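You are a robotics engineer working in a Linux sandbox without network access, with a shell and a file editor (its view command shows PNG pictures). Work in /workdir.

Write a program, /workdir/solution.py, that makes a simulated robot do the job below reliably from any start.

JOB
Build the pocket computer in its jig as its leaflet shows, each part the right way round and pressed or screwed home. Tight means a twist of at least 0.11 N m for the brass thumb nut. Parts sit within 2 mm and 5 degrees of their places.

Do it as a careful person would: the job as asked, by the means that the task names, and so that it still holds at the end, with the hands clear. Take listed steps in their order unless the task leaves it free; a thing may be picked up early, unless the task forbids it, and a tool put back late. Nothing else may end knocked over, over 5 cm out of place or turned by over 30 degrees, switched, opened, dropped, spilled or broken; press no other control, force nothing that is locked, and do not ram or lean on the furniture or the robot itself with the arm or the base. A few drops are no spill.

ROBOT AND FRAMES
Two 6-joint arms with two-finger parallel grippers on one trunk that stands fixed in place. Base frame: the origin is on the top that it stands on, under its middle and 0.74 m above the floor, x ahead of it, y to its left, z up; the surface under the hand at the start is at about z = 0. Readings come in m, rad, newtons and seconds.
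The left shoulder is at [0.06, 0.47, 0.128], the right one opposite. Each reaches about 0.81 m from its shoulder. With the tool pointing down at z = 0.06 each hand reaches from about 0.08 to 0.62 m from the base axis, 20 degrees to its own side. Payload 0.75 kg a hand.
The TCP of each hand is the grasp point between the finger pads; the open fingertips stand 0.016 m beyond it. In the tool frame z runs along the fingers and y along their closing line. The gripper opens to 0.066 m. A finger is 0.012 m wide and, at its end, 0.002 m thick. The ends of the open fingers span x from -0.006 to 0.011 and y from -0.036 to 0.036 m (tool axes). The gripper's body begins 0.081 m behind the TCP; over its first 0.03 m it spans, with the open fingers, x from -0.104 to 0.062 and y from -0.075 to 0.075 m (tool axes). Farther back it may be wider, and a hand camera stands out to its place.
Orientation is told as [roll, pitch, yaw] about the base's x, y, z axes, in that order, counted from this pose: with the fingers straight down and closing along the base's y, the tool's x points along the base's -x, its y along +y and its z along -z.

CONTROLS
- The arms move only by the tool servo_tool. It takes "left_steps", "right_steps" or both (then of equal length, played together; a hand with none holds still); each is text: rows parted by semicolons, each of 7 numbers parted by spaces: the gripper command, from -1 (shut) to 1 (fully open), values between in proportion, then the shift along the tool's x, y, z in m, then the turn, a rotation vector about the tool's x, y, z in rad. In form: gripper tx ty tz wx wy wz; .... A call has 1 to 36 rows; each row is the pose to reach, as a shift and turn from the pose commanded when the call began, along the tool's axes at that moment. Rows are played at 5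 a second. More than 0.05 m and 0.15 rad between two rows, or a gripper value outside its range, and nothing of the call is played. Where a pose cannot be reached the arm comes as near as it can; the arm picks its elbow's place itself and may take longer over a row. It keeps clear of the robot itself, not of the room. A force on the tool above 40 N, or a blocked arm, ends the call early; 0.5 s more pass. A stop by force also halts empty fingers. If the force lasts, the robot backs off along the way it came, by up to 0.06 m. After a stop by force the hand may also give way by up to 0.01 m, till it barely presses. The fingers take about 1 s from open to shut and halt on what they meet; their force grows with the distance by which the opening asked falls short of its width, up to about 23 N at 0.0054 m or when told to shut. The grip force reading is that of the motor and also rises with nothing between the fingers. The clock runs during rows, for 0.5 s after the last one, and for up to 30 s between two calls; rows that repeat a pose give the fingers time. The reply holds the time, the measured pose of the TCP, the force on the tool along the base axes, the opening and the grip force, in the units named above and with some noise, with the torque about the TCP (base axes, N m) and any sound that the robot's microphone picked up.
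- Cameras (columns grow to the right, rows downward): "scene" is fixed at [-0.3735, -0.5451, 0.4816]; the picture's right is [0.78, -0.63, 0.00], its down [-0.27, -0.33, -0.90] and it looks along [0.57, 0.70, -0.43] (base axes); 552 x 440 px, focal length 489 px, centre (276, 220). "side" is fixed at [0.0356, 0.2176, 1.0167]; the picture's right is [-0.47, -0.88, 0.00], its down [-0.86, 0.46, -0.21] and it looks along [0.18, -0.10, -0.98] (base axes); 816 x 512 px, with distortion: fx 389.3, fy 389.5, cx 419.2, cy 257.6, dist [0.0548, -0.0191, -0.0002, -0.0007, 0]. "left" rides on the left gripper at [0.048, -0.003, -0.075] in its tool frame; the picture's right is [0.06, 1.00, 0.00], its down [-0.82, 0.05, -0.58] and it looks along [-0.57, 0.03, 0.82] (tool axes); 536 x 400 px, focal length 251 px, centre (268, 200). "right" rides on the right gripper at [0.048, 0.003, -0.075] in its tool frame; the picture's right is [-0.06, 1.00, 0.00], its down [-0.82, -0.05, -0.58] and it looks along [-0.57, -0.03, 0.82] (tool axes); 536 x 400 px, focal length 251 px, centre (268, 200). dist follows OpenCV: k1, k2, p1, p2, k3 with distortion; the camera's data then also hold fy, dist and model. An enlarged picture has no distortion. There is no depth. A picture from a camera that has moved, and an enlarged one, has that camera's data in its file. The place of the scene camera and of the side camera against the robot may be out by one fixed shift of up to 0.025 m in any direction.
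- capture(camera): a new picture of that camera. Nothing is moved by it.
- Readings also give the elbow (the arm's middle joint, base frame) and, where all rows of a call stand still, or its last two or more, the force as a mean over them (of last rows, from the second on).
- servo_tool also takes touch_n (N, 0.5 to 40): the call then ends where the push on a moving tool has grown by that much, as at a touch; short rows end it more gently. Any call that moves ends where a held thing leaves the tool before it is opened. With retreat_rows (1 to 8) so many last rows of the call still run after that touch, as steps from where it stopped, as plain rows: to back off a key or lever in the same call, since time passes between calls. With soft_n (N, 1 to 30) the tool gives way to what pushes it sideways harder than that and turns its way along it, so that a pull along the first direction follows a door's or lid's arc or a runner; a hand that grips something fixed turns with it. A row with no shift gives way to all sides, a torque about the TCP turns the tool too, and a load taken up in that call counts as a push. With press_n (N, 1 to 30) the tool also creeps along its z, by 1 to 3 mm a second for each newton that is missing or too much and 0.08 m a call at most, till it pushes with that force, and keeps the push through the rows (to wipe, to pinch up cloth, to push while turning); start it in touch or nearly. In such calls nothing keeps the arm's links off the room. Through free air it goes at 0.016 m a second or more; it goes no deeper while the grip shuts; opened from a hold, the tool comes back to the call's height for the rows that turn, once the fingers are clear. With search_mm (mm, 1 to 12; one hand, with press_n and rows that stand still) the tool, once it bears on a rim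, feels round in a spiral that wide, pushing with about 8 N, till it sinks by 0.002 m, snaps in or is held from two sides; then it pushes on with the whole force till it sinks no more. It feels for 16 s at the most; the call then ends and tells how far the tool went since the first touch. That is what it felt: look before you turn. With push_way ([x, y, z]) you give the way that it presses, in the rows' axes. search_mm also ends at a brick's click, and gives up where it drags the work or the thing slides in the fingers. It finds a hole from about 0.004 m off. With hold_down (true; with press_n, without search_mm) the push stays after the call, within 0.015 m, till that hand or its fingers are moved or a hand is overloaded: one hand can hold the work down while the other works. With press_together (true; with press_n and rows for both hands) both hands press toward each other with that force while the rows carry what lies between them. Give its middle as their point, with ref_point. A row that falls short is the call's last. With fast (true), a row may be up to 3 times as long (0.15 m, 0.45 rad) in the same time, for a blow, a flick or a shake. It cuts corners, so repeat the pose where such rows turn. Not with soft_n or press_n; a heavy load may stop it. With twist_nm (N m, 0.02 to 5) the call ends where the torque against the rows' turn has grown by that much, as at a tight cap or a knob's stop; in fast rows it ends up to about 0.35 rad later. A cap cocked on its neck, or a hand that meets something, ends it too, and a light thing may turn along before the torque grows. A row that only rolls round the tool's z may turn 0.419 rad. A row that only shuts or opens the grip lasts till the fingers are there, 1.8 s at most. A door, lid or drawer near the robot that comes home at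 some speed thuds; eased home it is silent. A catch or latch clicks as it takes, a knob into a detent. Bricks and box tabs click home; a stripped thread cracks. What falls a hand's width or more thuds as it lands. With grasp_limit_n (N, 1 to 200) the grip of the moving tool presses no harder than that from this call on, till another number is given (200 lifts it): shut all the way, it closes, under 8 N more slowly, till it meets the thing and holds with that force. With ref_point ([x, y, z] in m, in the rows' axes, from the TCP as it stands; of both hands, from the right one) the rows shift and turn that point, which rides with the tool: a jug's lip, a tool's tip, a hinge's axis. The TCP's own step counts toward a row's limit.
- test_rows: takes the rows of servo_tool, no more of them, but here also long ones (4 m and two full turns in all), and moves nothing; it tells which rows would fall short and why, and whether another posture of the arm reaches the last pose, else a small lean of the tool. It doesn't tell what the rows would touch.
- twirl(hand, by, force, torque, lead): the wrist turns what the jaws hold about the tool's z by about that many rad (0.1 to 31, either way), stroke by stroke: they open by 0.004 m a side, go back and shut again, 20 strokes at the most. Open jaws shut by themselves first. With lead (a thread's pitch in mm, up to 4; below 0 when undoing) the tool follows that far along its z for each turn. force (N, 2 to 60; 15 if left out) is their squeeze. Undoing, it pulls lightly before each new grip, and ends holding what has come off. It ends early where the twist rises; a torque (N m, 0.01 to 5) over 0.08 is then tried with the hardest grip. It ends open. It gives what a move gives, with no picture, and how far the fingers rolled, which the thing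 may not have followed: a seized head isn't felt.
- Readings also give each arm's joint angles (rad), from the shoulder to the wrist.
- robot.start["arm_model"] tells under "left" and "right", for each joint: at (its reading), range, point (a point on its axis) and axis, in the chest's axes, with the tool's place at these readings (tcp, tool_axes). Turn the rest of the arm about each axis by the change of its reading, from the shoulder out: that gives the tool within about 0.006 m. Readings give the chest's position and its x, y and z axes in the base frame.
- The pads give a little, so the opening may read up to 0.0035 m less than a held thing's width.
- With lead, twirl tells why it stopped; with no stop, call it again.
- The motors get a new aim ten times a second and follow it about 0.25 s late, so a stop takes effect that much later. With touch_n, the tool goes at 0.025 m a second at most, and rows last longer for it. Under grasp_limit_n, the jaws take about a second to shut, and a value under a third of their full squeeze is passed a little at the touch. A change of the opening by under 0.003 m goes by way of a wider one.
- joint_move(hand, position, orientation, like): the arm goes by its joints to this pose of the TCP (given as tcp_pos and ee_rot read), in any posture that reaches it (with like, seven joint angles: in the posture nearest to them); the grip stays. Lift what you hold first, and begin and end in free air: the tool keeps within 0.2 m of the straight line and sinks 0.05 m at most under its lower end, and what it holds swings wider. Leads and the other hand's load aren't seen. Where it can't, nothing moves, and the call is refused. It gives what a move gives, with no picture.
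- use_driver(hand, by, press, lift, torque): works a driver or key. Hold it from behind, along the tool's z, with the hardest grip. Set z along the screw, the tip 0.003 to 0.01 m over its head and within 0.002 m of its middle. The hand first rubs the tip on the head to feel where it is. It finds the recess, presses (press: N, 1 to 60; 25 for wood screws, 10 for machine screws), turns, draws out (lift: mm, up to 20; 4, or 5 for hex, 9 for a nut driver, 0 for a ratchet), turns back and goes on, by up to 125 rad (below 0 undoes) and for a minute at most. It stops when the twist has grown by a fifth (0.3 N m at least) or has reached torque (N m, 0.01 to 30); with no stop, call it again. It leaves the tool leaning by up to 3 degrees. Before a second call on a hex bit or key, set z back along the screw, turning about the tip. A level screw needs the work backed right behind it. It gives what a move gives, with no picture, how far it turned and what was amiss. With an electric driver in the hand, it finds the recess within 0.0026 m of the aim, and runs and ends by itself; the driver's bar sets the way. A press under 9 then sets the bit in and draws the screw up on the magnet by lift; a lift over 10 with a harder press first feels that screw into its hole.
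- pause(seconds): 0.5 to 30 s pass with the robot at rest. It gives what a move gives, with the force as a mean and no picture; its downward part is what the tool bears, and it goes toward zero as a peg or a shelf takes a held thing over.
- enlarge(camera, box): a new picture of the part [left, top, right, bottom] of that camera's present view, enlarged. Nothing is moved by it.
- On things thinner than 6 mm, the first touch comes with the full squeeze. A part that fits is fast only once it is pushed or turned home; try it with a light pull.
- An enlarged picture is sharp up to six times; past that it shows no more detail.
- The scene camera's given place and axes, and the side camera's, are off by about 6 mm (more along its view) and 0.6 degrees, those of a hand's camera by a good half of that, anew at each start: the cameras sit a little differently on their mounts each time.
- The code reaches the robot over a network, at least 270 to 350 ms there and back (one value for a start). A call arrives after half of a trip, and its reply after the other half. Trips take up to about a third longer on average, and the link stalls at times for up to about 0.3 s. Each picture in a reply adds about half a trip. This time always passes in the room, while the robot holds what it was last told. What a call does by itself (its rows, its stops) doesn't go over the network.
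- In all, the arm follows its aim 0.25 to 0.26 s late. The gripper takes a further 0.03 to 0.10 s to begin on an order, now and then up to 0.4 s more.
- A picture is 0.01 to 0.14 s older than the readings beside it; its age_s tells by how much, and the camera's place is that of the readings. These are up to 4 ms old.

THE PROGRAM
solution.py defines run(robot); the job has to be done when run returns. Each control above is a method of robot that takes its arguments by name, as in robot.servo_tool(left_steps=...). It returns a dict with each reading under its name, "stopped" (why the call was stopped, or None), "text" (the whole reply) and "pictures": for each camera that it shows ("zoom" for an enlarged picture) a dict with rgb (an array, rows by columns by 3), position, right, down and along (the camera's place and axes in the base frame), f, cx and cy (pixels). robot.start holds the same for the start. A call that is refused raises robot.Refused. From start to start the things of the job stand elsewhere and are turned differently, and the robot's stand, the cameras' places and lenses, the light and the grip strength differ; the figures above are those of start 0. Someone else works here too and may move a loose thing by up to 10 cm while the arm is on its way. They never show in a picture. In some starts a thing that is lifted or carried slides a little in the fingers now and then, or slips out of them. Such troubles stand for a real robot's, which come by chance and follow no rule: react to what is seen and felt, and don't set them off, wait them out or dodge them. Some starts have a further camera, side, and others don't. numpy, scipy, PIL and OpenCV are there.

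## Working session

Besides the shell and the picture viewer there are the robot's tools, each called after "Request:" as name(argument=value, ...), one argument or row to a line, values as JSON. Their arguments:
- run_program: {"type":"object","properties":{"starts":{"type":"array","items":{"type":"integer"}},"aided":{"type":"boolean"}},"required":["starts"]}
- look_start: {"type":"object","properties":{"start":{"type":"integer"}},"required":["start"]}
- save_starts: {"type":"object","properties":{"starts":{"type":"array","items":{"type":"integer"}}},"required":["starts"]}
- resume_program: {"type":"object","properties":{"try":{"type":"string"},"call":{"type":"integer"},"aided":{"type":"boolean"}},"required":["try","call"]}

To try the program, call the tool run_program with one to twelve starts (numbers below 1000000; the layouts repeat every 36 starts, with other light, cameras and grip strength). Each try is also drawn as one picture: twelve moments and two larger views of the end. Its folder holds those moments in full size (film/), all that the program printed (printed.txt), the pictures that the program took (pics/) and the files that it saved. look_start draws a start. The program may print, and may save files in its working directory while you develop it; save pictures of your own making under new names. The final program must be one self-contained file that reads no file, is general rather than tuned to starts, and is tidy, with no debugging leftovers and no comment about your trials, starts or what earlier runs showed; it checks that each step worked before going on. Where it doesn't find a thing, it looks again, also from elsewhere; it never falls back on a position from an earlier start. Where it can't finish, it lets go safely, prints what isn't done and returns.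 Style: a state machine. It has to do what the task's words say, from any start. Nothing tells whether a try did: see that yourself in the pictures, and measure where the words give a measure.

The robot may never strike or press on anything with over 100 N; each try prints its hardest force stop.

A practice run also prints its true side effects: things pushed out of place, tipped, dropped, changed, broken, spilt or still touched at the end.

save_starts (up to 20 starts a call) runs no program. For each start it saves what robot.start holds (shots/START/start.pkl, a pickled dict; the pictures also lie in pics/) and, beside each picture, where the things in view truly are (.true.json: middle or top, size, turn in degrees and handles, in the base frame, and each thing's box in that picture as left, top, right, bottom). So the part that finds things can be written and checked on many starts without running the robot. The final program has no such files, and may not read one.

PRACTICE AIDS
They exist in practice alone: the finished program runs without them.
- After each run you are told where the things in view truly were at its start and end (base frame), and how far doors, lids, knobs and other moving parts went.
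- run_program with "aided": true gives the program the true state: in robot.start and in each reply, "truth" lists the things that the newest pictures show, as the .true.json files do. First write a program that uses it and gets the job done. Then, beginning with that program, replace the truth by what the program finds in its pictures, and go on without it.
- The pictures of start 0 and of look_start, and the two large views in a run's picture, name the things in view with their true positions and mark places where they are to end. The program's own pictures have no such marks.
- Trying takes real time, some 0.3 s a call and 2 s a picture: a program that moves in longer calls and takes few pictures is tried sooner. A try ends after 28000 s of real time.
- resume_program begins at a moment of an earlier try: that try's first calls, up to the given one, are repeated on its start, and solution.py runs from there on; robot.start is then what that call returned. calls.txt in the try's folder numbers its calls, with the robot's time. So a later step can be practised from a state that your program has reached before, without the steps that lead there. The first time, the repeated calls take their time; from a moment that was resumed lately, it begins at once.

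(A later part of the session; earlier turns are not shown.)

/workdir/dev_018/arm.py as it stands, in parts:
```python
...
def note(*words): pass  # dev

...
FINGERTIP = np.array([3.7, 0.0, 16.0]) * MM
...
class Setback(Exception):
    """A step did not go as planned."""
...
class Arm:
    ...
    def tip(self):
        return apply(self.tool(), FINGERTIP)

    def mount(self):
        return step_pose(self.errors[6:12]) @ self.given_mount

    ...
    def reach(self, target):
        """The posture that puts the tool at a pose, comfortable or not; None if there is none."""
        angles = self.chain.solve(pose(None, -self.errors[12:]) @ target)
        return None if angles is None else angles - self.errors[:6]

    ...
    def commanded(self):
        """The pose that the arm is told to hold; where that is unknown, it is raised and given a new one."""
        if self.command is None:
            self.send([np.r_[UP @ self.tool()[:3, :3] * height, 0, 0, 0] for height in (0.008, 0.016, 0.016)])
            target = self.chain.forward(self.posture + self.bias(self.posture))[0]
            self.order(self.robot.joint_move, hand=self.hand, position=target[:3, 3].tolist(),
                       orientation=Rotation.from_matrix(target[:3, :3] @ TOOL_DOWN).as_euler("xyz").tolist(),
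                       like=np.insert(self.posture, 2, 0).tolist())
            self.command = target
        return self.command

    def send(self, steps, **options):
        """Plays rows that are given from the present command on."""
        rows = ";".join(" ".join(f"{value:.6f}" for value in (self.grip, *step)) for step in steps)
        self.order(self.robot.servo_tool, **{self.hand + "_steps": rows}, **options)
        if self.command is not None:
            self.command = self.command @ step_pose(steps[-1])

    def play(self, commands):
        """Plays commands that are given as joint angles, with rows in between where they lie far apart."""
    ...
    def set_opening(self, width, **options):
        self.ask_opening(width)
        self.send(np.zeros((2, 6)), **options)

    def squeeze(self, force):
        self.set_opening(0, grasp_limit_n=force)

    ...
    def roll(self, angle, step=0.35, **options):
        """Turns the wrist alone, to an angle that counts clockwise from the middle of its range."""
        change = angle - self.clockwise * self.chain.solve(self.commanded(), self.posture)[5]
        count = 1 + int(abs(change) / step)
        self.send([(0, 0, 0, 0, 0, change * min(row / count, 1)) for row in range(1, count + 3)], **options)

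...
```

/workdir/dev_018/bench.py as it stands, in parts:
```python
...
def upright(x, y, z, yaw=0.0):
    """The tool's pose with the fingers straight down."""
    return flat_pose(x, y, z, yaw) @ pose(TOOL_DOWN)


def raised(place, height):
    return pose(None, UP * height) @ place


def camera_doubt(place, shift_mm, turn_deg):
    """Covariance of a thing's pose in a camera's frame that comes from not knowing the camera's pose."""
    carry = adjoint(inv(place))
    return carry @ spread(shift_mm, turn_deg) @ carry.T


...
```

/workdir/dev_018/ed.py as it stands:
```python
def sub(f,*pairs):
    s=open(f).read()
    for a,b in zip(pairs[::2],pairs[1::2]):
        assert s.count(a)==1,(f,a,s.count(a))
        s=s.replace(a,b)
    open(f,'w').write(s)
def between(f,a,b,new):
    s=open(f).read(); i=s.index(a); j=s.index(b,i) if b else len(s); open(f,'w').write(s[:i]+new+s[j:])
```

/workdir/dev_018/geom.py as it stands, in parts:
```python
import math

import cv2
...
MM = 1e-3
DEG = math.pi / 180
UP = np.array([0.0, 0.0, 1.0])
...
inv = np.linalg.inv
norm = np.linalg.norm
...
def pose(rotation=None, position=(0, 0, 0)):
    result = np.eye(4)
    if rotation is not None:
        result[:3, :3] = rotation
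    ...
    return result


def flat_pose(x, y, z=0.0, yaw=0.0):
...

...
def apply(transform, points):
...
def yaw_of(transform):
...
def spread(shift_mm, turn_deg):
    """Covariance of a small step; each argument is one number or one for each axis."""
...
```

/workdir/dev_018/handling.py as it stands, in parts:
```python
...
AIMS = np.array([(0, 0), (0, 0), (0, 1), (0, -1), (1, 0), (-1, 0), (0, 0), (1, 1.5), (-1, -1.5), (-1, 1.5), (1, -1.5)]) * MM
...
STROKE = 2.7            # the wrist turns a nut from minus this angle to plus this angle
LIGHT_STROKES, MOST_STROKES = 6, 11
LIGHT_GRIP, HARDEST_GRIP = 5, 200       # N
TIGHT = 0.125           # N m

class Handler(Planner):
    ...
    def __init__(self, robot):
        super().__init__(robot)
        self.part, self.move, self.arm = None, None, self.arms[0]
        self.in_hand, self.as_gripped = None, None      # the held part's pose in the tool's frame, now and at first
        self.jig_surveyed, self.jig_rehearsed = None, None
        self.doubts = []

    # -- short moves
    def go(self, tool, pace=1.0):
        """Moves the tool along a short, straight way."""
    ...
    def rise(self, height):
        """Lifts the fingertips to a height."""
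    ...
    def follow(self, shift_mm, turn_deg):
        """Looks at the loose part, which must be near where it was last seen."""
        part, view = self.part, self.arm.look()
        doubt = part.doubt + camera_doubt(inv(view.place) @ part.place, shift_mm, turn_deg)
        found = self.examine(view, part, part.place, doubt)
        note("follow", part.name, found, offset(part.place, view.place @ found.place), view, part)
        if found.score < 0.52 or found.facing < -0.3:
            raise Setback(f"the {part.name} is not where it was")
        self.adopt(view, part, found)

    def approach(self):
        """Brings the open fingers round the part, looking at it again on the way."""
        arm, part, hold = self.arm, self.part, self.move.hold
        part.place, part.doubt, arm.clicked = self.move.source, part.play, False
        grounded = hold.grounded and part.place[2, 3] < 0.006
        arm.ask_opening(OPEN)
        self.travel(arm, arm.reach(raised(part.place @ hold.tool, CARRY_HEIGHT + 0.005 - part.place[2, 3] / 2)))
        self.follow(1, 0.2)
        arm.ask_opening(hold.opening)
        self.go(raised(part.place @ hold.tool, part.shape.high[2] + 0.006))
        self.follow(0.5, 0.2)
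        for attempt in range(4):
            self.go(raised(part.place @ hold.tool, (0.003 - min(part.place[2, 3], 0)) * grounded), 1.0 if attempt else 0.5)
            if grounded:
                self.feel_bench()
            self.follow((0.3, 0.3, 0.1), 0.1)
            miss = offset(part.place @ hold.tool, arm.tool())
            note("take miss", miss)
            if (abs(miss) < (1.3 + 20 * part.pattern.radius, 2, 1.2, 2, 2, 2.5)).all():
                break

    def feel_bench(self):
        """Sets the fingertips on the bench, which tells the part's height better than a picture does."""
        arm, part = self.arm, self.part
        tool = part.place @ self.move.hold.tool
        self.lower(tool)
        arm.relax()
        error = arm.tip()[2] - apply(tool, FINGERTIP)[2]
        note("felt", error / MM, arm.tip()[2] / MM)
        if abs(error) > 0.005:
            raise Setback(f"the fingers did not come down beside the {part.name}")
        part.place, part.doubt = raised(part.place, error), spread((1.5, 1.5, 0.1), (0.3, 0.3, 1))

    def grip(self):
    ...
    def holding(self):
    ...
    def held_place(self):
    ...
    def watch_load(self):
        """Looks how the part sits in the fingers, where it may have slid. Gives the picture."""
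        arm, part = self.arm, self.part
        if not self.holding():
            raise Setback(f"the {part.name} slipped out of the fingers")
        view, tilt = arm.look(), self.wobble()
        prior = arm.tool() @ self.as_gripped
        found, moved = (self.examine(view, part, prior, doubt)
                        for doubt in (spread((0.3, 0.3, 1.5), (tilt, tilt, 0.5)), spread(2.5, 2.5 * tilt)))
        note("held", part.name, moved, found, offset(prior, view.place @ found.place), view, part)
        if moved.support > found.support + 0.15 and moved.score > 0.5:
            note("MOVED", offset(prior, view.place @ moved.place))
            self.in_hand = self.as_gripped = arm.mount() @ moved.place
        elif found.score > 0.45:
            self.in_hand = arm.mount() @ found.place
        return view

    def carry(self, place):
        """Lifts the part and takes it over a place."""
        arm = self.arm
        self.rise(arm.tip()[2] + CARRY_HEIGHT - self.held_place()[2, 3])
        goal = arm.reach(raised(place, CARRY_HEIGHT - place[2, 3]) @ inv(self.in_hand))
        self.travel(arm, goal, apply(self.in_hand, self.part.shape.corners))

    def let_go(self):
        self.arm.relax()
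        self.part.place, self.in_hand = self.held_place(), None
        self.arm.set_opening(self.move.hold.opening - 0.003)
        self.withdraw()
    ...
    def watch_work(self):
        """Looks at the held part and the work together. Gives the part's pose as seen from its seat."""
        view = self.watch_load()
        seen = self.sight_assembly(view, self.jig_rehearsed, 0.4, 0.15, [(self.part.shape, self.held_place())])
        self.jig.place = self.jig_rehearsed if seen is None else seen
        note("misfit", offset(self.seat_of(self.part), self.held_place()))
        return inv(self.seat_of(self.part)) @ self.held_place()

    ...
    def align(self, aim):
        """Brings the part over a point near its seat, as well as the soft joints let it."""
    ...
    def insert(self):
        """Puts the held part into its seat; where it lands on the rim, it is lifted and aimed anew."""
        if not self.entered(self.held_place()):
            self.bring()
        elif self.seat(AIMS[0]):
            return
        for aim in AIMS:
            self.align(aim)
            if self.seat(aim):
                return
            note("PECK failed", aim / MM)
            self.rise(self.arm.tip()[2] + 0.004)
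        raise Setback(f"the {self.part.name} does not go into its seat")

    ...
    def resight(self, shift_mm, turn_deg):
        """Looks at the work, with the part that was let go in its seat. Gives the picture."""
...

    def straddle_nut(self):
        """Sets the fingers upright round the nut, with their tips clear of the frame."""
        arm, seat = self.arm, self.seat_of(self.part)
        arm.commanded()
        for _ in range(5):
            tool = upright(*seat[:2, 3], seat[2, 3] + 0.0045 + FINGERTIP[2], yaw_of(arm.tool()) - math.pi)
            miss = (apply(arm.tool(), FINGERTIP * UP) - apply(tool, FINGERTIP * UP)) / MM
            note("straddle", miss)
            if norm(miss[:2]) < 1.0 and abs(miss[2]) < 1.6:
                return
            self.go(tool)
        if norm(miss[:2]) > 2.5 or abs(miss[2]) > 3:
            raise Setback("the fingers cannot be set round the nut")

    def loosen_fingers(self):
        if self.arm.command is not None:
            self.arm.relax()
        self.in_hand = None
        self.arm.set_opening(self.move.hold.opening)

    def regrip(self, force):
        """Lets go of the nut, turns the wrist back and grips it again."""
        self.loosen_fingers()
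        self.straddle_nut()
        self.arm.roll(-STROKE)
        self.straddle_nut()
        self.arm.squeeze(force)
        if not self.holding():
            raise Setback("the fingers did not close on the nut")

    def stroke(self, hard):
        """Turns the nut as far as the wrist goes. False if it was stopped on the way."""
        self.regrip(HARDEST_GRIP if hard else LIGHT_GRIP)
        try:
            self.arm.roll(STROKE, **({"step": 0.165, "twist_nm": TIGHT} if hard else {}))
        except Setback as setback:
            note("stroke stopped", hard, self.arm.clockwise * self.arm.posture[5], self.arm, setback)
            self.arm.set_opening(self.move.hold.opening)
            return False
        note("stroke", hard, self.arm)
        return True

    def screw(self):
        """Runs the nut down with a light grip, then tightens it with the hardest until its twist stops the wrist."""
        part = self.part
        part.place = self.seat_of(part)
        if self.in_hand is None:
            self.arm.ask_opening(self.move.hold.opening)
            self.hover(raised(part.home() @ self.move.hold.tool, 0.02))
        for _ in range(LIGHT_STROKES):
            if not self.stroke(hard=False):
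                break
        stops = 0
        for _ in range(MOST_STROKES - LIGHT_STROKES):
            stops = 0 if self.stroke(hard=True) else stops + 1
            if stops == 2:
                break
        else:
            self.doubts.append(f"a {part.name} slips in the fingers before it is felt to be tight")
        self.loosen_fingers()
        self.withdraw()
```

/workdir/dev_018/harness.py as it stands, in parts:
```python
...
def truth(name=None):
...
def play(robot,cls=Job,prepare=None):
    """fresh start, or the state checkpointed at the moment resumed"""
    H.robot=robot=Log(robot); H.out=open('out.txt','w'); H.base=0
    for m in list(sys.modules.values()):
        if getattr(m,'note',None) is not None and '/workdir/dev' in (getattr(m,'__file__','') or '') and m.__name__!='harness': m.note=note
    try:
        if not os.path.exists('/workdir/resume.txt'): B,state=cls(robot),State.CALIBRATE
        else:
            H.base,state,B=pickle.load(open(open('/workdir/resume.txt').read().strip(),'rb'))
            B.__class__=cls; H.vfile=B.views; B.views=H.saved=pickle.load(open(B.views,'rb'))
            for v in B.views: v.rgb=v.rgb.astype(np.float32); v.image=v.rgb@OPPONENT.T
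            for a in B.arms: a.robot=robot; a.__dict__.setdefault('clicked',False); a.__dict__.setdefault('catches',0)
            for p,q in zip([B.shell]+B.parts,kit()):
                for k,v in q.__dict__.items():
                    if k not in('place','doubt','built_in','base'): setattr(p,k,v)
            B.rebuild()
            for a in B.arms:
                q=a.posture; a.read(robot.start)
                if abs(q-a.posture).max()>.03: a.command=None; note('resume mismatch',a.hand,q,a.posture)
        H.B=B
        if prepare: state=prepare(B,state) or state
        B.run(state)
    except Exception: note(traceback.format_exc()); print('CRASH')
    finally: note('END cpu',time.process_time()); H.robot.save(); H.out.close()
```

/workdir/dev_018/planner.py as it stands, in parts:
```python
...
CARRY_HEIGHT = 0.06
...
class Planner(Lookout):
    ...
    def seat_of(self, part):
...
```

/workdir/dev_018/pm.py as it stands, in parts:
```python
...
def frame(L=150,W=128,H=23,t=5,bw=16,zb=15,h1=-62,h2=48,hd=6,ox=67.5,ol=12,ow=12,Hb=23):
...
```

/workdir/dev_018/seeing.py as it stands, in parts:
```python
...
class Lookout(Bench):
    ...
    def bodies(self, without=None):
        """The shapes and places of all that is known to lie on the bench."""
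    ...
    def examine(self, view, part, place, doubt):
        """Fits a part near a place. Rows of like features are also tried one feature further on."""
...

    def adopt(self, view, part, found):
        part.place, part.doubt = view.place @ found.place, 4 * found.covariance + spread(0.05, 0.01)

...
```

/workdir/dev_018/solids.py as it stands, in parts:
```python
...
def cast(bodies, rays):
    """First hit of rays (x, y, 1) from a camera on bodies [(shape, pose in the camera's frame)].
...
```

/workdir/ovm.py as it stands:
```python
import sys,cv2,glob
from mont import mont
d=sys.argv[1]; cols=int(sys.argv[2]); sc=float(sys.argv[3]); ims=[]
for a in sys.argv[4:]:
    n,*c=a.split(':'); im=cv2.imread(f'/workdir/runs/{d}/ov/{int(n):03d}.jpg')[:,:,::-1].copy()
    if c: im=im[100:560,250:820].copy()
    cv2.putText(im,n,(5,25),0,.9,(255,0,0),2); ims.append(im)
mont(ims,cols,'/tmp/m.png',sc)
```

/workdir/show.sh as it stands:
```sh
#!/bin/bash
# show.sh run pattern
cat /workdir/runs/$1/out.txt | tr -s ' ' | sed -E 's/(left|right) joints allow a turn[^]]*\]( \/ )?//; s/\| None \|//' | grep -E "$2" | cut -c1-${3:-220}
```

```bash
cd /workdir; ./show.sh 018_start0 '^#(47[5-9]|48[0-9]|49[0-9]|50[0-5]) ' 150 | grep -v "jig \["; echo; ./show.sh 018_start4 '^#(48[3-9]|49[0-9]) ' 150| grep -v "jig \["; grep -h "^#[0-9]* felt" runs/018_*/out.txt | awk '{printf "%s/%s ",$3,$4}'; python ovm.py 018_start30 3 0.45 144 148 158
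```

```text
#475 INSPECT brass thumb nut [0.91 s0.88 n43 l0.93 v1.00 f1.0] [0.32 0.32 0.1 0.01 0.08 0. ] 0 o172
#475 truth [('humb nut', [0.224, -0.006, 0.006], [0.0, 0.011], 151.0, 0), ('humb nut', [0.245, 0.212, 0.037], [0.032, 0.043], -160.0, 0)] 
#475 STATE State.NEXT_PART brass thumb nut 
#475 STATE State.PLAN brass thumb nut 
#475 plan left 0 0.00 False [228.98 -3.5 0.01] [247.19 105.33 31.9 ] 
#477 base back shell [0.00 s0.85 n679 l0.00 v0.00 f0.0] [-0.01 0.02 0. 0. -0. -0.03] o174
#477 STATE State.TAKE brass thumb nut 
#479 follow brass thumb nut [0.85 s0.78 n37 l0.93 v1.00 f1.0] [-1.02 0.07 -1.83 0.01 -0.03 -0. ] o175
#481 follow brass thumb nut [0.97 s0.96 n52 l0.98 v1.00 f1.0] [ 1.02 0.32 -2.36 0.59 -0.68 0. ] o176
#483 push 4 [-0.16 -0.16 -4.58 -0.08 0.32 -0.19] F[ 1. -2. 6.] Mz 0.05 w24.2 
#484 push 4 [-0.16 -0.16 -4.58 -0.08 0.32 -0.07] F[ 0. -0. 8.] Mz 0.04 w24.2 
#485 push 7 [-0.16 -0.06 -4.58 -0.08 0.32 -0.19] F[-0. 2. 9.] Mz -0.03 w24.2 
#486 felt 5.30 1.07 
#486 SETBACK the fingers did not come down beside the brass thumb nut 
#486 STATE State.RECOVER brass thumb nut 
#486 truth [('humb nut', [0.224, -0.006, 0.006], [0.0, 0.011], 151.0, 0), ('humb nut', [0.245, 0.212, 0.037], [0.032, 0.043], -160.0, 0)] 
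#490 STATE State.FIND brass thumb nut 
#493 discover brass thumb nut [0.86 s0.81 n26 l0.91 v1.00 f1.0] [228.36 -3.29 -0.61] o177
#493 STATE State.PLAN brass thumb nut 
#493 plan left 0 0.00 False [228.36 -3.29 -0.61] [247.18 105.35 31.9 ] 
#496 base back shell [0.00 s0.85 n719 l0.00 v0.00 f0.0] [-0.01 -0.02 0. 0. -0. 0. ] o179
#496 STATE State.TAKE brass thumb nut 
#498 follow brass thumb nut [0.82 s0.72 n36 l0.94 v1.00 f1.0] [-0.73 -0.26 -1.53 0.06 -0.03 0. ] o180
#500 follow brass thumb nut [0.85 s0.74 n50 l0.97 v1.00 f1.0] [ 0.74 0.24 -0.41 0.12 -0.03 0. ] o181
#502 push 4 [-0.54 1.44 -3.68 -0.41 0.42 0.04] F[-0. 1. 2.] Mz 0.03 w25.5 
#503 push 4 [-0.53 1.64 -3.08 -0.41 0.43 0.04] F[-2. 5. 4.] Mz 0.09 w25.5 
#504 push 7 [-0.53 1.14 -2.98 -0.29 0.43 0.04] F[ 1. -2. 11.] Mz -0.01 w24.4 
#505 felt 3.11 0.55 

#484 push 4 [ 0.78 -0.36 -4.27 0.49 0.54 -0.46] F[-0. 3. 9.] Mz -0.1 w25.9 
#485 push 4 [ 0.8 -0.33 -4.25 0.46 0.65 -0.52] F[-1. 2. 10.] Mz -0.07 w25.9 
#486 push 7 [ 0.41 -0.35 -4.03 0.61 1.59 -1.5 ] F[ 1. 2. 13.] Mz -0.07 w25.9 
#487 felt 3.63 4.18 
#488 follow brass thumb nut [0.00 s0.00 n9 l0.34 v0.37 f1.0] [-0.01 0. -0.01 0. 0. -0. ] o185
#488 SETBACK the brass thumb nut is not where it was 
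#488 STATE State.RECOVER brass thumb nut 
#488 truth [('humb nut', [0.245, 0.062, 0.037], [0.032, 0.043], -113.0, 0), ('humb nut', [0.347, -0.053, 0.006], [0.0, 0.011], -33.0, 0)] 
#492 STATE State.FIND brass thumb nut 
#495 discover brass thumb nut [0.88 s0.83 n23 l0.93 v1.00 f1.0] [338.16 -49.62 3.56] o186
#495 STATE State.PLAN brass thumb nut 
#495 plan right 0 0.00 False [338.16 -49.62 3.56] [236.76 -44.75 31.9 ] 
#497 base back shell [0.00 s0.88 n708 l0.00 v0.00 f0.0] [ 0.05 -0.01 -0. 0. 0. -0.01] o188
#497 STATE State.TAKE brass thumb nut 
#499 follow brass thumb nut [0.78 s0.65 n37 l0.93 v1.00 f1.0] [ 0.11 0.32 -0.77 0.01 -0.03 0. ] o189
0.63/0.98 0.94/0.60 4.25/0.83 5.30/1.07 3.11/0.55 0.46/0.96 0.94/0.58 4.01/-0.12 0.40/0.19 2.20/0.53 1.57/-0.06 1.42/-0.26 2.28/1.14 -0.23/0.82 2.71/1.29 -0.55/0.68 1.28/0.61 2.97/0.36 3.47/0.41 2.63/0.39 0.43/0.72 1.87/0.80 4.13/0.87 0.11/0.87 3.63/4.18 0.52/0.94 
```

View /tmp/m.png

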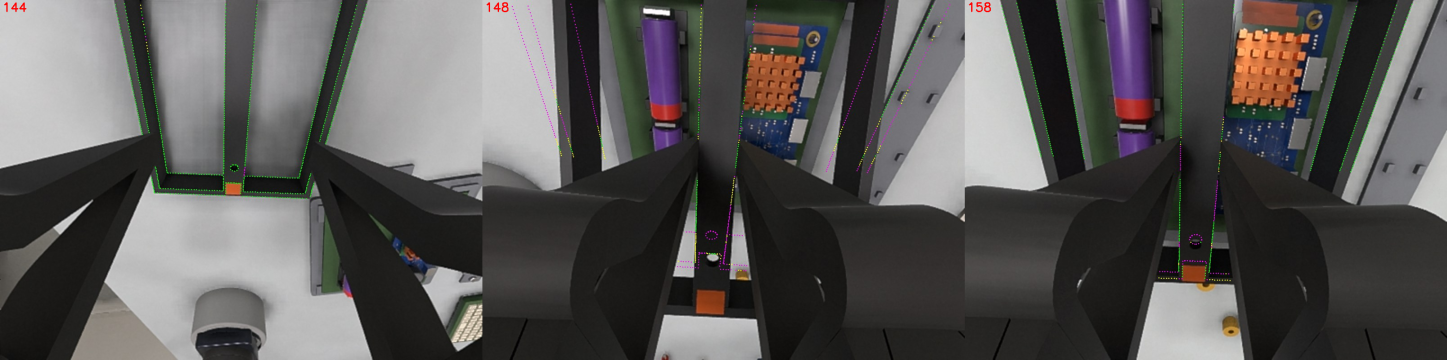

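```bash
cd /workdir; f(){ echo "== $1"; ./show.sh $1 "^#($2) " 175 | grep -v "jig \[\|push\|base "; }; f 018_start2 '24[6-9]|25[0-6]'; f 018_start4 '20[7-9]|21[0-6]|26[6-9]|27[0-9]|29[3-9]|32[3-9]|33[0-9]'; f 018_start16 '20[8-9]|21[0-9]'
```

```text
== 018_start2
#246 follow lithium cell [0.81 s0.71 n119 l0.94 v1.00 f1.0] [ 0.16 0.1 -0.06 0. 0.01 -0. ] o114
#246 take miss [-0.19 2.44 -0.54 -0.01 -0.09 0.34] 
#247 closed 17.00 
#248 gripped lithium cell [0.75 s0.61 n117 l0.92 v1.00 f1.0] [ 0.4 2.27 0.15 -0. 0.24 -0.36] o115
#248 STATE State.INSERT lithium cell 
#251 held lithium cell [0.72 s0.62 n120 l0.85 v1.00 f1.0] [0.65 s0.47 n116 l0.90 v1.00 f1.0] [-0.07 -0.26 -0.03 0. 0.51 0.11] o116
#251 MOVED [-3.25 0.1 3.1 -0. -0.88 0.07] 
#251 misfit [-3.21 3.34 52.75 0.09 -0.89 0.02] 
#251 truth [('ium cell', [0.216, -0.025, 0.073], [0.064, 0.083], -90.0, 3), ('ium cell', [0.212, 0.028, 0.02], [0.011, 0.029], -90.0, 1)] 
#253 held lithium cell [0.75 s0.65 n118 l0.86 v1.00 f1.0] [0.76 s0.66 n121 l0.87 v1.00 f1.0] [-0.19 -0.15 0.38 -0. 0.55 0.08] o118
#253 misfit [ 0.35 1.66 17.69 -0.09 0.89 0.15] 
#253 truth [('ium cell', [0.214, -0.029, 0.038], [0.028, 0.047], -90.0, 3), ('ium cell', [0.212, 0.028, 0.02], [0.011, 0.029], -90.0, 1)] 
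#255 held lithium cell [0.64 s0.47 n98 l0.86 v1.00 f1.0] [0.62 s0.44 n97 l0.86 v1.00 f1.0] [-0.02 -0.16 0.08 -0. -0.05 0.17] o120
#255 misfit [ 2.42 0.96 15.01 -0.22 -0.4 -0.21] 
#255 truth [('ium cell', [0.214, -0.031, 0.035], [0.026, 0.045], -90.0, 3), ('ium cell', [0.212, 0.028, 0.02], [0.011, 0.029], -90.0, 1)] 
== 018_start4
#207 follow lithium cell [0.85 s0.74 n117 l0.97 v1.00 f1.0] [-0.24 -0.38 -0. 0. 0.21 0.04] o090
#207 take miss [ 2.05 -1.15 -0.58 -0.42 0.7 0.26] 
#208 closed 16.80 
#209 gripped lithium cell [0.85 s0.75 n100 l0.96 v1.00 f1.0] [-0.19 0.88 0.08 0. 0.02 -0.22] o091
#209 STATE State.INSERT lithium cell 
#212 held lithium cell [0.77 s0.65 n111 l0.92 v1.00 f1.0] [0.63 s0.42 n102 l0.96 v1.00 f1.0] [ 0.04 0.14 -0.07 0. -0.22 0. ] o092
#212 MOVED [ 2.29 0.13 3.44 0. -4.65 -0.19] 
#212 misfit [ 3.96 -0.31 51.5 0.12 -4.98 -0.05] 
#212 truth [('ium cell', [0.52, 0.255, 0.009], [0.0, 0.018], 30.0, 0), ('ium cell', [0.213, 0.025, 0.072], [0.061, 0.083], -90.0, 4)] 
#214 held lithium cell [0.73 s0.58 n117 l0.91 v1.00 f1.0] [0.74 s0.61 n119 l0.91 v1.00 f1.0] [0.06 0.04 0.4 0. 0.19 0.16] o094
#214 misfit [-0.55 -2.04 15.87 -0.03 0.51 -0.14] 
#214 truth [('ium cell', [0.52, 0.255, 0.009], [0.0, 0.018], 30.0, 0), ('ium cell', [0.211, 0.028, 0.036], [0.027, 0.046], -90.0, 2)] 
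#216 held lithium cell [0.69 s0.53 n113 l0.91 v1.00 f1.0] [0.68 s0.50 n115 l0.91 v1.00 f1.0] [ 0.03 -0.02 0.25 0. 0.14 0.15] o096
#216 misfit [ 0.46 0.9 18.18 0.74 0.05 0.16] 
#216 truth [('ium cell', [0.52, 0.255, 0.009], [0.0, 0.018], 30.0, 0), ('ium cell', [0.213, 0.027, 0.039], [0.029, 0.048], -90.0, 1)] 
#267 follow lithium cell [0.81 s0.68 n97 l0.96 v1.00 f1.0] [ 0.98 -0.33 0.23 -0.01 -3.16 -0.03] o119
#269 follow lithium cell [0.65 s0.48 n119 l0.88 v1.00 f1.0] [-0.39 0.17 0.21 0. 0.78 0.06] o120
#269 take miss [-0.09 -0.46 -0.77 0.04 -0.67 0.08] 
#270 closed 16.80 
#271 gripped lithium cell [0.64 s0.47 n109 l0.87 v1.00 f1.0] [-0.13 -0.4 0.01 0. -0.36 0.03] o121
#271 STATE State.INSERT lithium cell 
#272 SETBACK stopped in row 7 (left hand): the held thing left the tool; the commanded pose is now the measured one 
#272 STATE State.RECOVER lithium cell 
#272 truth [('ium cell', [0.304, 0.162, 0.009], [-0.003, 0.022], 16.0, 145), ('ium cell', [0.213, 0.028, 0.021], [0.011, 0.03], -90.0, 2)] 
#278 STATE State.FIND lithium cell 
#293 closed 16.80 
#294 gripped lithium cell [0.63 s0.47 n109 l0.86 v1.00 f1.0] [-0.16 -0.67 0.06 -0. 0.15 0.09] o130
#294 STATE State.INSERT lithium cell 
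#297 held lithium cell [0.74 s0.64 n111 l0.85 v1.00 f1.0] [0.54 s0.34 n93 l0.86 v1.00 f1.0] [-0.08 -0.01 -0.22 -0. -1.46 -0.03] o131
#297 MOVED [-2.65 0.07 2.95 0. 2.28 0.04] 
#297 misfit [-4.14 2.04 49.18 -0.04 2.67 0. ] 
#297 truth [('ium cell', [0.214, -0.025, 0.07], [0.056, 0.084], -90.0, 143), ('ium cell', [0.213, 0.028, 0.021], [0.011, 0.03], -90.0, 2)] 
#299 held lithium cell [0.70 s0.60 n113 l0.81 v1.00 f1.0] [0.65 s0.52 n111 l0.81 v1.00 f1.0] [-0.11 -0.03 0.19 -0. 0.31 -0.09] o133
#299 misfit [ 0.71 0.65 17.76 -0.03 0.19 -0.49] 
#299 truth [('ium cell', [0.213, -0.029, 0.038], [0.025, 0.051], -90.0, 143), ('ium cell', [0.213, 0.028, 0.021], [0.011, 0.03], -90.0, 2)] 
#323 follow middle frame [0.98 s0.97 n462 l0.98 v0.45 f1.0] [ 0.26 0.15 -0.09 0.02 -0.02 0. ] o144
#325 follow middle frame [0.97 s0.98 n482 l0.97 v0.38 f1.0] [ 0.11 0.13 0.29 -0. 0.09 0.01] o145
#325 take miss [1.29 1.18 0.79 0.03 0.09 0.26] 
#326 closed 15.00 
#327 gripped middle frame [0.95 s0.94 n455 l0.97 v0.38 f1.0] [-0.06 1.25 -0.02 0.03 0.01 -0.14] o146
#327 STATE State.INSERT middle frame 
#329 SETBACK stopped in row 10 (left hand): the held thing left the tool; the commanded pose is now the measured one 
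#329 STATE State.RECOVER middle frame 
#329 truth [('le frame', [0.21, 0.09, 0.028], [0.0, 0.057], -81.0, 11)] 
#335 STATE State.FIND middle frame 
#337 discover middle frame [0.37 s0.28 n571 l0.60 v0.89 f0.0] [254.14 87.69 22.34] o147
#337 discover middle frame [0.41 s0.29 n416 l0.59 v0.77 f1.0] [268.71 114.16 -2.82] o148
#339 discover middle frame [0.92 s0.93 n397 l0.91 v0.93 f1.0] [202.43 91.96 16.2 ] o149
#339 STATE State.PLAN middle frame 
#339 plan left 0 0.00 False [202.43 91.96 16.2 ] [236.49 3.17 8.9 ] 
== 018_start16
#209 held lithium cell [0.72 s0.61 n114 l0.87 v1.00 f1.0] [0.65 s0.47 n105 l0.92 v1.00 f1.0] [-0.05 -0.17 0.31 -0. -0.98 0.19] o096
#209 misfit [-3.64 -1.45 19.74 0.07 0.13 -0.03] 
#209 truth [('ium cell', [0.211, 0.035, 0.044], [0.034, 0.053], -90.0, 2), ('ium cell', [0.116, 0.034, 0.009], [0.0, 0.018], -18.0, 0)] 
#211 held lithium cell [0.73 s0.59 n101 l0.90 v1.00 f1.0] [0.73 s0.59 n105 l0.91 v1.00 f1.0] [-0.01 -0.31 0.18 -0. -0.91 0.4 ] o098
#211 misfit [-1.54 -0.03 18.87 0.25 0.15 0.08] 
#211 truth [('ium cell', [0.213, 0.033, 0.043], [0.034, 0.053], -91.0, 2), ('ium cell', [0.116, 0.034, 0.009], [0.0, 0.018], -18.0, 0)] 
#213 held lithium cell [0.80 s0.73 n122 l0.87 v1.00 f1.0] [0.68 s0.51 n105 l0.91 v1.00 f1.0] [-0.02 -0.22 0.19 0. -1.14 0.4 ] o100
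#213 MOVED [-3.56 -0.3 4.57 -0. -1.41 -0.31] 
#213 misfit [-1.92 0.67 23.28 0.44 -1.2 -0.62] 
#213 truth [('ium cell', [0.214, 0.03, 0.043], [0.034, 0.053], -91.0, 3), ('ium cell', [0.116, 0.034, 0.009], [0.0, 0.018], -18.0, 0)] 
#215 held lithium cell [0.81 s0.75 n102 l0.87 v1.00 f1.0] [0.82 s0.77 n100 l0.87 v1.00 f1.0] [-0.12 0.12 0.35 0. 0.68 0.02] o102
#215 misfit [-0.99 -0.75 17.87 -0.45 0.77 0.05] 
#215 truth [('ium cell', [0.212, 0.029, 0.037], [0.028, 0.047], -90.0, 2), ('ium cell', [0.116, 0.034, 0.009], [0.0, 0.018], -18.0, 0)] 
#217 held lithium cell [0.80 s0.74 n118 l0.87 v1.00 f1.0] [0.81 s0.76 n119 l0.88 v1.00 f1.0] [ 0.02 -0.02 0.11 -0. 0.11 -0.04] o104
#217 misfit [ 1.07 0.5 18.59 -0.09 -0.35 -0.06] 
#217 truth [('ium cell', [0.213, 0.027, 0.038], [0.029, 0.048], -90.0, 2), ('ium cell', [0.116, 0.034, 0.009], [0.0, 0.018], -18.0, 0)] 
#219 held lithium cell [0.82 s0.76 n119 l0.88 v1.00 f1.0] [0.80 s0.74 n117 l0.88 v1.00 f1.0] [-0.04 -0.01 0.15 -0. 0.39 -0.04] o106
#219 misfit [ 0.27 0.19 18.82 -0.17 0.09 -0.11] 
#219 truth [('ium cell', [0.213, 0.027, 0.038], [0.029, 0.048], -90.0, 2), ('ium cell', [0.116, 0.034, 0.009], [0.0, 0.018], -18.0, 0)] 
```

```bash
cd /workdir; python - <<'E'
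import re,glob,collections,numpy as np
D=collections.defaultdict(list)
for f in glob.glob('runs/018_*/out.txt'):
    for l in open(f):
        m=re.match(r'#\d+ (held|follow|gripped|INSPECT) ([a-z ]+) \[([\d.]+) ',l)
        if m:
            sc=[float(x) for x in re.findall(r'\[([\d.]+) s',l)]
            D[m[1],m[2]].append(max(sc))
for k in sorted(D): print(k,len(D[k]),np.sort(D[k])[:5],np.median(D[k]).round(2))
E
grep -n "def cast" -A32 dev/solids.py; ./show.sh 018_start16 '^#(28[0-9]|29[0-9]|3[0-3][0-9]) ' 150 | grep -E "misfit|truth|PECK|STATE"
```

```text
('INSPECT', 'brass thumb nut') 10 [0.77 0.78 0.85 0.85 0.87] 0.87
('INSPECT', 'copper heat sink') 5 [0.7  0.77 0.8  0.83 0.86] 0.8
('INSPECT', 'keyboard unit') 5 [0.93 0.93 0.96 0.96 0.98] 0.96
('INSPECT', 'lithium cell') 10 [0.92 0.93 0.94 0.95 0.95] 0.95
('INSPECT', 'main board') 5 [0.82 0.83 0.87 0.88 0.91] 0.87
('INSPECT', 'middle frame') 5 [0.87 0.88 0.91 0.93 0.93] 0.91
('INSPECT', 'processor module') 5 [0.89 0.93 0.93 0.94 0.96] 0.93
('INSPECT', 'round speaker') 5 [0.77 0.9  0.91 0.95 0.96] 0.91
('INSPECT', 'screen unit') 5 [0.96 0.96 0.96 0.97 0.97] 0.96
('follow', 'brass thumb nut') 44 [0.   0.67 0.68 0.69 0.7 ] 0.82
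('follow', 'copper heat sink') 18 [0.64 0.67 0.73 0.75 0.76] 0.84
('follow', 'keyboard unit') 16 [0.9  0.94 0.95 0.95 0.95] 0.96
('follow', 'lithium cell') 48 [0.65 0.66 0.67 0.67 0.78] 0.86
('follow', 'main board') 21 [0.8  0.8  0.81 0.82 0.82] 0.85
('follow', 'middle frame') 22 [0.31 0.91 0.95 0.96 0.97] 0.98
('follow', 'processor module') 26 [0.83 0.84 0.84 0.86 0.86] 0.92
('follow', 'round speaker') 21 [0.89 0.91 0.93 0.95 0.95] 0.99
('follow', 'screen unit') 18 [0.88 0.88 0.89 0.91 0.92] 0.94
('gripped', 'brass thumb nut') 11 [0.66 0.77 0.78 0.78 0.79] 0.79
('gripped', 'copper heat sink') 5 [0.68 0.7  0.75 0.8  0.82] 0.75
('gripped', 'keyboard unit') 5 [0.95 0.96 0.96 0.97 0.99] 0.96
('gripped', 'lithium cell') 12 [0.63 0.64 0.75 0.75 0.77] 0.78
('gripped', 'main board') 7 [0.8  0.81 0.83 0.84 0.85] 0.84
('gripped', 'middle frame') 7 [0.94 0.94 0.95 0.96 0.97] 0.96
('gripped', 'processor module') 8 [0.74 0.77 0.79 0.79 0.8 ] 0.8
('gripped', 'round speaker') 6 [0.79 0.83 0.89 0.95 0.96] 0.92
('gripped', 'screen unit') 5 [0.92 0.94 0.94 0.95 0.95] 0.94
('held', 'brass thumb nut') 66 [0.67 0.68 0.73 0.74 0.75] 0.82
('held', 'copper heat sink') 23 [0.64 0.65 0.69 0.69 0.69] 0.71
('held', 'keyboard unit') 25 [0.94 0.94 0.94 0.95 0.95] 0.96
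('held', 'lithium cell') 48 [0.64 0.65 0.66 0.69 0.69] 0.78
('held', 'main board') 27 [0.8  0.81 0.81 0.81 0.81] 0.86
('held', 'middle frame') 89 [0.24 0.87 0.87 0.88 0.88] 0.95
('held', 'processor module') 33 [0.75 0.75 0.75 0.75 0.76] 0.78
('held', 'round speaker') 27 [0.62 0.68 0.7  0.7  0.71] 0.8
('held', 'screen unit') 31 [0.91 0.96 0.96 0.96 0.96] 0.97
97:def cast(bodies, rays):
98-    """First hit of rays (x, y, 1) from a camera on bodies [(shape, pose in the camera's frame)].
99-
100-    Gives its depth, the index of the body, that of the solid, and the shaded colour."""
101-    depth, body_hit, solid_hit = np.full(len(rays), np.inf), np.full(len(rays), -1), np.full(len(rays), -1)
102-    colour = np.tile(np.array(COLOURS["table"], float), (len(rays), 1))
103-    for body, (shape, place) in enumerate(bodies):
104-        among = rays_towards(apply(place, shape.corners), rays, np.arange(len(rays)))
105-        origin, directions = inv(place)[:3, 3], rays @ place[:3, :3]
106-        for index, solid in enumerate(shape.solids if len(among) else ()):
107-            near = rays_towards(apply(place, solid.corners), rays, among)
108-            if not len(near):
109-                continue
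110-            slope = directions[near] @ solid.normals.T + 1e-12
111-            reach = (solid.offsets - solid.normals @ origin) / slope
112-            entries = np.where(slope < 0, reach, -np.inf)
113-            entry, face = entries.max(1), entries.argmax(1)
114-            hit = (entry < np.where(slope > 0, reach, np.inf).min(1)) & (entry > 0) & (entry < depth[near])
115-            near = near[hit]
116-            depth[near], body_hit[near], solid_hit[near] = entry[hit], body, index
117-            colour[near] = solid.colour * (0.62 + 0.38 * solid.normals[face[hit], 2:])
118-    return depth, body_hit, solid_hit, colour
#280 STATE State.INSERT middle frame 
#283 misfit [-1.12 0.15 50.42 0.06 0.12 0.04] 
#283 truth [('le frame', [0.246, 0.002, 0.071], [0.059, 0.083], -90.0, 0)] 
#285 misfit [-0.72 -2.6 18.79 -0.1 -0.03 -0.14] 
#285 truth [('le frame', [0.243, 0.002, 0.039], [0.027, 0.051], -90.0, 0)] 
#287 misfit [ 0.59 -1.83 17.76 0.16 -0.49 0.05] 
#287 truth [('le frame', [0.244, 0.001, 0.038], [0.026, 0.051], -90.0, 1)] 
#289 misfit [-0.24 0.47 17.18 0.14 -0.59 -0.01] 
#289 truth [('le frame', [0.246, 0.001, 0.038], [0.025, 0.05], -90.0, 1)] 
#293 misfit [-1.4 -0.08 15.05 -0.01 0.11 -0.01] 
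#293 truth [('le frame', [0.246, 0.002, 0.035], [0.024, 0.047], -90.0, 0)] 
#293 PECK failed [0. 0.] 
#296 misfit [-1.4 -0.34 18.47 0.14 -0.3 0.02] 
#296 truth [('le frame', [0.245, 0.002, 0.039], [0.027, 0.051], -90.0, 0)] 
#298 misfit [-1.5 -1. 19.11 -0.06 -0.01 0.06] 
#298 truth [('le frame', [0.245, 0.003, 0.04], [0.027, 0.052], -90.0, 0)] 
#300 misfit [ 0.19 0.18 18.55 0.2 -0.55 0.04] 
#300 truth [('le frame', [0.246, 0.001, 0.039], [0.027, 0.052], -90.0, 1)] 
#304 misfit [-0.98 -0.3 15.04 0.24 0.12 0.03] 
#304 truth [('le frame', [0.245, 0.002, 0.035], [0.024, 0.047], -90.0, 0)] 
#304 PECK failed [0. 0.] 
#307 misfit [-1.21 0.37 18.02 0.4 0.04 -0.02] 
#307 truth [('le frame', [0.246, 0.002, 0.039], [0.027, 0.05], -90.0, 0)] 
#309 misfit [-0.04 0.45 16.42 0.4 -0.41 -0.08] 
#309 truth [('le frame', [0.246, 0.001, 0.037], [0.025, 0.049], -90.0, 1)] 
#313 misfit [-1.84 0.2 15.01 0.43 0.16 -0.05] 
#313 truth [('le frame', [0.246, 0.003, 0.035], [0.024, 0.047], -90.0, 0)] 
#313 PECK failed [0. 1.] 
#316 misfit [-0.76 -2.15 19.43 0.09 -0.69 0.13] 
#316 truth [('le frame', [0.244, 0.002, 0.04], [0.027, 0.053], -90.0, 1)] 
#318 misfit [-3.03 -2.21 18.52 -0.04 0.07 0.1 ] 
#318 truth [('le frame', [0.244, 0.004, 0.039], [0.027, 0.051], -90.0, 0)] 
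#320 misfit [-2.41 -1.51 17.76 0.05 0.26 -0.16] 
#320 truth [('le frame', [0.244, 0.003, 0.038], [0.026, 0.05], -90.0, 0)] 
#322 misfit [ 0.04 -0.46 17.64 0.34 -0.32 -0.16] 
#322 truth [('le frame', [0.245, 0.001, 0.038], [0.026, 0.05], -90.0, 1)] 
#326 misfit [-1.05 -1.09 15.06 -0. 0.19 0.11] 
#326 truth [('le frame', [0.245, 0.002, 0.035], [0.024, 0.047], -90.0, 0)] 
#326 PECK failed [ 0. -1.] 
#329 misfit [-0.78 -0.77 18.39 0.14 -0.17 0.07] 
#329 truth [('le frame', [0.245, 0.002, 0.039], [0.027, 0.051], -90.0, 0)] 
#331 misfit [ 0.56 0.29 19.84 0.27 -0.17 0.06] 
#331 truth [('le frame', [0.246, 0.0, 0.04], [0.028, 0.052], -90.0, 0)] 
#339 misfit [ 0.37 -0.55 -0.15 0.37 0.16 -0.07] 
#339 truth [('le frame', [0.245, 0.001, 0.021], [0.009, 0.032], -90.0, 0)] 
```

```bash
cd /workdir/dev; cat > /tmp/e2.py <<'E'
import sys; sys.path.insert(0,'/workdir/dev')
from ed import *
sub('geom.py','import math\n','import contextlib\nimport math\n')
sub('arm.py','''where that is unknown, it is raised and given a new one."""
        if self.command is None:
            self.send([np.r_[UP @ self.tool()[:3, :3] * height, 0, 0, 0] for height in (0.008, 0.016, 0.016)])
''','''where that is unknown, it is given a new one in free air."""
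        if self.command is None:
            if self.tip()[2] < 0.1:
                with contextlib.suppress(Blocked):
                    self.send([np.r_[UP @ self.tool()[:3, :3] * height, 0, 0, 0] for height in (0.008, 0.016, 0.016)])
''')
sub('seeing.py','''    def adopt(self, view, part, found):''','''    def resting_level(self, part):
        """The height of the flat surface on which a loose part lies; None if it lies across things."""
        from_above = inv(upright(*part.place[:2, 3], 5))
        points = apply(from_above @ part.place, 0.6 * part.shape.corners)
        depth = cast([(shape, from_above @ place) for shape, place in self.bodies(part)], points / points[:, 2:])[0]
        levels = 5 - np.minimum(depth, 5)
        flat = np.ptp(levels) < 0.5 * MM and abs(levels[0] - part.place[2, 3]) < 0.006
        return levels[0] if flat else None

    def adopt(self, view, part, found):''')
sub('handling.py','''        self.doubts = []
''','''        self.level, self.askew = None, False            # the height at which the part lies; whether it tipped in the grip
        self.doubts = []
''',
'''        found = self.examine(view, part, part.place, doubt)
        note("follow"''','''        if self.level is not None:
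            scale = np.array([1, 1, min(1.0, 0.4 * MM / math.sqrt(doubt[2, 2])), 1, 1, 1])
            part.place, doubt = raised(part.place, self.level - part.place[2, 3]), doubt * np.outer(scale, scale)
        found = self.examine(view, part, part.place, doubt)
        note("follow"''',
'''        grounded = hold.grounded and part.place[2, 3] < 0.006
''','''        self.level, self.askew = self.resting_level(part), False
        grounded = hold.grounded and self.level == 0
''',
'''(0.003 - min(part.place[2, 3], 0)) * grounded)''','''0.003 * grounded)''',
'''        if abs(error) > 0.005:
            raise Setback(f"the fingers did not come down beside the {part.name}")
        part.place, part.doubt = raised(part.place, error), spread((1.5, 1.5, 0.1), (0.3, 0.3, 1))
''','''        if abs(error) > 0.0035:
            raise Setback(f"the fingers did not come down beside the {part.name}")
        self.level, part.doubt = part.place[2, 3] + error, spread((1.5, 1.5, 0.1), (0.3, 0.3, 1))
''',
'''        prior = arm.tool() @ self.as_gripped
        found, moved = (self.examine(view, part, prior, doubt)
                        for doubt in (spread((0.3, 0.3, 1.5), (tilt, tilt, 0.5)), spread(2.5, 2.5 * tilt)))
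''','''        prior, pivot = arm.tool() @ self.as_gripped, pose(None, -apply(inv(self.as_gripped), FINGERTIP))
        found, moved = (self.examine(view, part, prior, camera_doubt(pivot, *doubt))
                        for doubt in (((0.3, 0.3, 1.5), (tilt, tilt, 0.5)), (2.5, 2.5 * tilt)))
''',
'''            self.in_hand = arm.mount() @ found.place
        return view
''','''            self.in_hand = arm.mount() @ found.place
        self.askew |= max(found.score, moved.score) < 0.45 or (self.move.hold.tool @ self.in_hand)[2, 2] < math.cos(7 * DEG)
        return view

    def draw_out(self):
        """Slides the held part out from under the foot plate of an arm, if it lies so near."""
        outline = apply(self.held_place(), self.part.shape.corners)[:, :2].astype(np.float32)
        for arm in self.arms:
            foot = arm.chain.points[0, :2]
            missing = 0.125 + cv2.pointPolygonTest(cv2.convexHull(outline), foot.tolist(), True)
            if missing > 0.003:
                away = outline.mean(0) - foot
                self.go(flat_pose(*away * missing / norm(away), 0.001) @ self.arm.tool(), 0.3)
''',
'''        self.rise(arm.tip()[2] + CARRY_HEIGHT - self.held_place()[2, 3])
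        goal = arm.reach(raised(place, CARRY_HEIGHT - place[2, 3]) @ inv(self.in_hand))
''','''        if self.held_place()[2, 3] < 0.01:
            self.draw_out()
        self.rise(arm.tip()[2] + CARRY_HEIGHT - self.held_place()[2, 3])
        self.watch_load()
        height = CARRY_HEIGHT + 0.4 * self.part.pattern.radius * self.askew
        self.rise(arm.tip()[2] + height - self.held_place()[2, 3])
        goal = arm.reach(raised(place, height - place[2, 3]) @ inv(self.in_hand))
''',
'''        view = self.watch_load()
        seen = self.sight_assembly''','''        view = self.watch_load()
        if self.askew:
            raise Setback(f"the {self.part.name} has tipped in the fingers")
        seen = self.sight_assembly''',
'''        for aim in AIMS:
            self.align(aim)
            if self.seat(aim):
                return
            note("PECK failed", aim / MM)
''','''        drift = np.zeros(2)     # of the hand on its way down
        for aim in AIMS:
            self.align(aim - drift)
            if self.seat(aim - drift):
                return
            landed = (inv(self.seat_of(self.part)) @ self.held_place())[:2, 3]
            drift = np.clip(drift + 0.6 * (landed - aim), -0.002, 0.002)
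            note("PECK failed", aim / MM, drift / MM)
''','TIGHT = 0.125 ','TIGHT = 0.14  ')
between('handling.py','    def straddle_nut(self):','    def loosen_fingers','''    def straddle_nut(self, tolerance):
        """Sets the fingers upright round the nut, with their tips clear of the frame."""
        arm, seat = self.arm, self.seat_of(self.part)
        arm.commanded()
        for attempt in range(10):
            tool = upright(*seat[:2, 3], seat[2, 3] + 0.0042 + FINGERTIP[2], yaw_of(arm.tool()) - math.pi)
            miss = apply(arm.tool(), FINGERTIP * UP) - apply(tool, FINGERTIP * UP)
            note("straddle", miss / MM)
            if max(norm(miss[:2]), abs(miss[2]) / 1.5) < tolerance + 0.12 * MM * attempt:
                return
            self.go(tool)
        raise Setback("the fingers cannot be set round the nut")

''')
between('handling.py','    def regrip(self, force):','    def screw(self):','''    def regrip(self, force):
        """Lets go of the nut, turns the wrist back and grips it again."""
        self.loosen_fingers()
        self.straddle_nut(1.6 * MM)
        self.arm.roll(-STROKE)
        self.resight(0.7, 0.2)
        self.straddle_nut(0.8 * MM)
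        self.arm.squeeze(force)
        if not self.holding():
            raise Setback("the fingers did not close on the nut")

    def stroke(self, hard):
        """Turns the nut as far as the wrist goes. Gives "free", "slipped" or, where its twist stopped the wrist, "tight"."""
        arm = self.arm
        self.regrip(HARDEST_GRIP if hard else LIGHT_GRIP)
        try:
            arm.roll(STROKE, **({"step": 0.165, "twist_nm": TIGHT} if hard else {}))
        except Setback as stop:
            note("stroke stopped", hard, arm.clockwise * arm.posture[5], arm, stop)
            tight = "torque" in str(stop) and arm.opening > self.move.hold.width - 0.003
            arm.set_opening(self.move.hold.opening)
            return "tight" if tight else "slipped"
        note("stroke", hard, arm)
        return "free"

''')
sub('handling.py','''            if not self.stroke(hard=False):
                break
        stops = 0
        for _ in range(MOST_STROKES - LIGHT_STROKES):
            stops = 0 if self.stroke(hard=True) else stops + 1
            if stops == 2:
                break
        else:
''','''            if self.stroke(hard=False) != "free":
                break
        results = []
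        while results.count("tight") < 2 and len(results) < HARD_STROKES:
            results.append(self.stroke(hard=True))
        if "tight" not in results:
''','LIGHT_STROKES, MOST_STROKES = 6, 11','LIGHT_STROKES, HARD_STROKES = 6, 6')
E
python /tmp/e2.py && python -c "import job"; cd ..; cat > solution.py <<'E'
import sys; sys.path.insert(0,'/workdir/dev')
from harness import *
class X(Job):
    def watch_work(self):
        r=super().watch_work(); truth(self.part.name); return r
    def inspect(self):
        try: super().inspect()
        finally: truth(self.part.name)
    def on_recover(self):
        if self.part: truth(self.part.name)
        return super().on_recover()
    def stroke(self,hard):
        r=super().stroke(hard)
        if hard: truth(self.part.name)
        self.tights=getattr(self,'tights',0)+(r=='tight')
        if self.tights==2:
            self.tights=0; self.regrip(200)
            try: self.arm.roll(0,step=.1)
            except Setback: self.arm.set_opening(.025)
            note('EXTRA',self.arm); truth(self.part.name)
        return r
def run(robot): play(robot,X)
E
```

```text
(no output)
```

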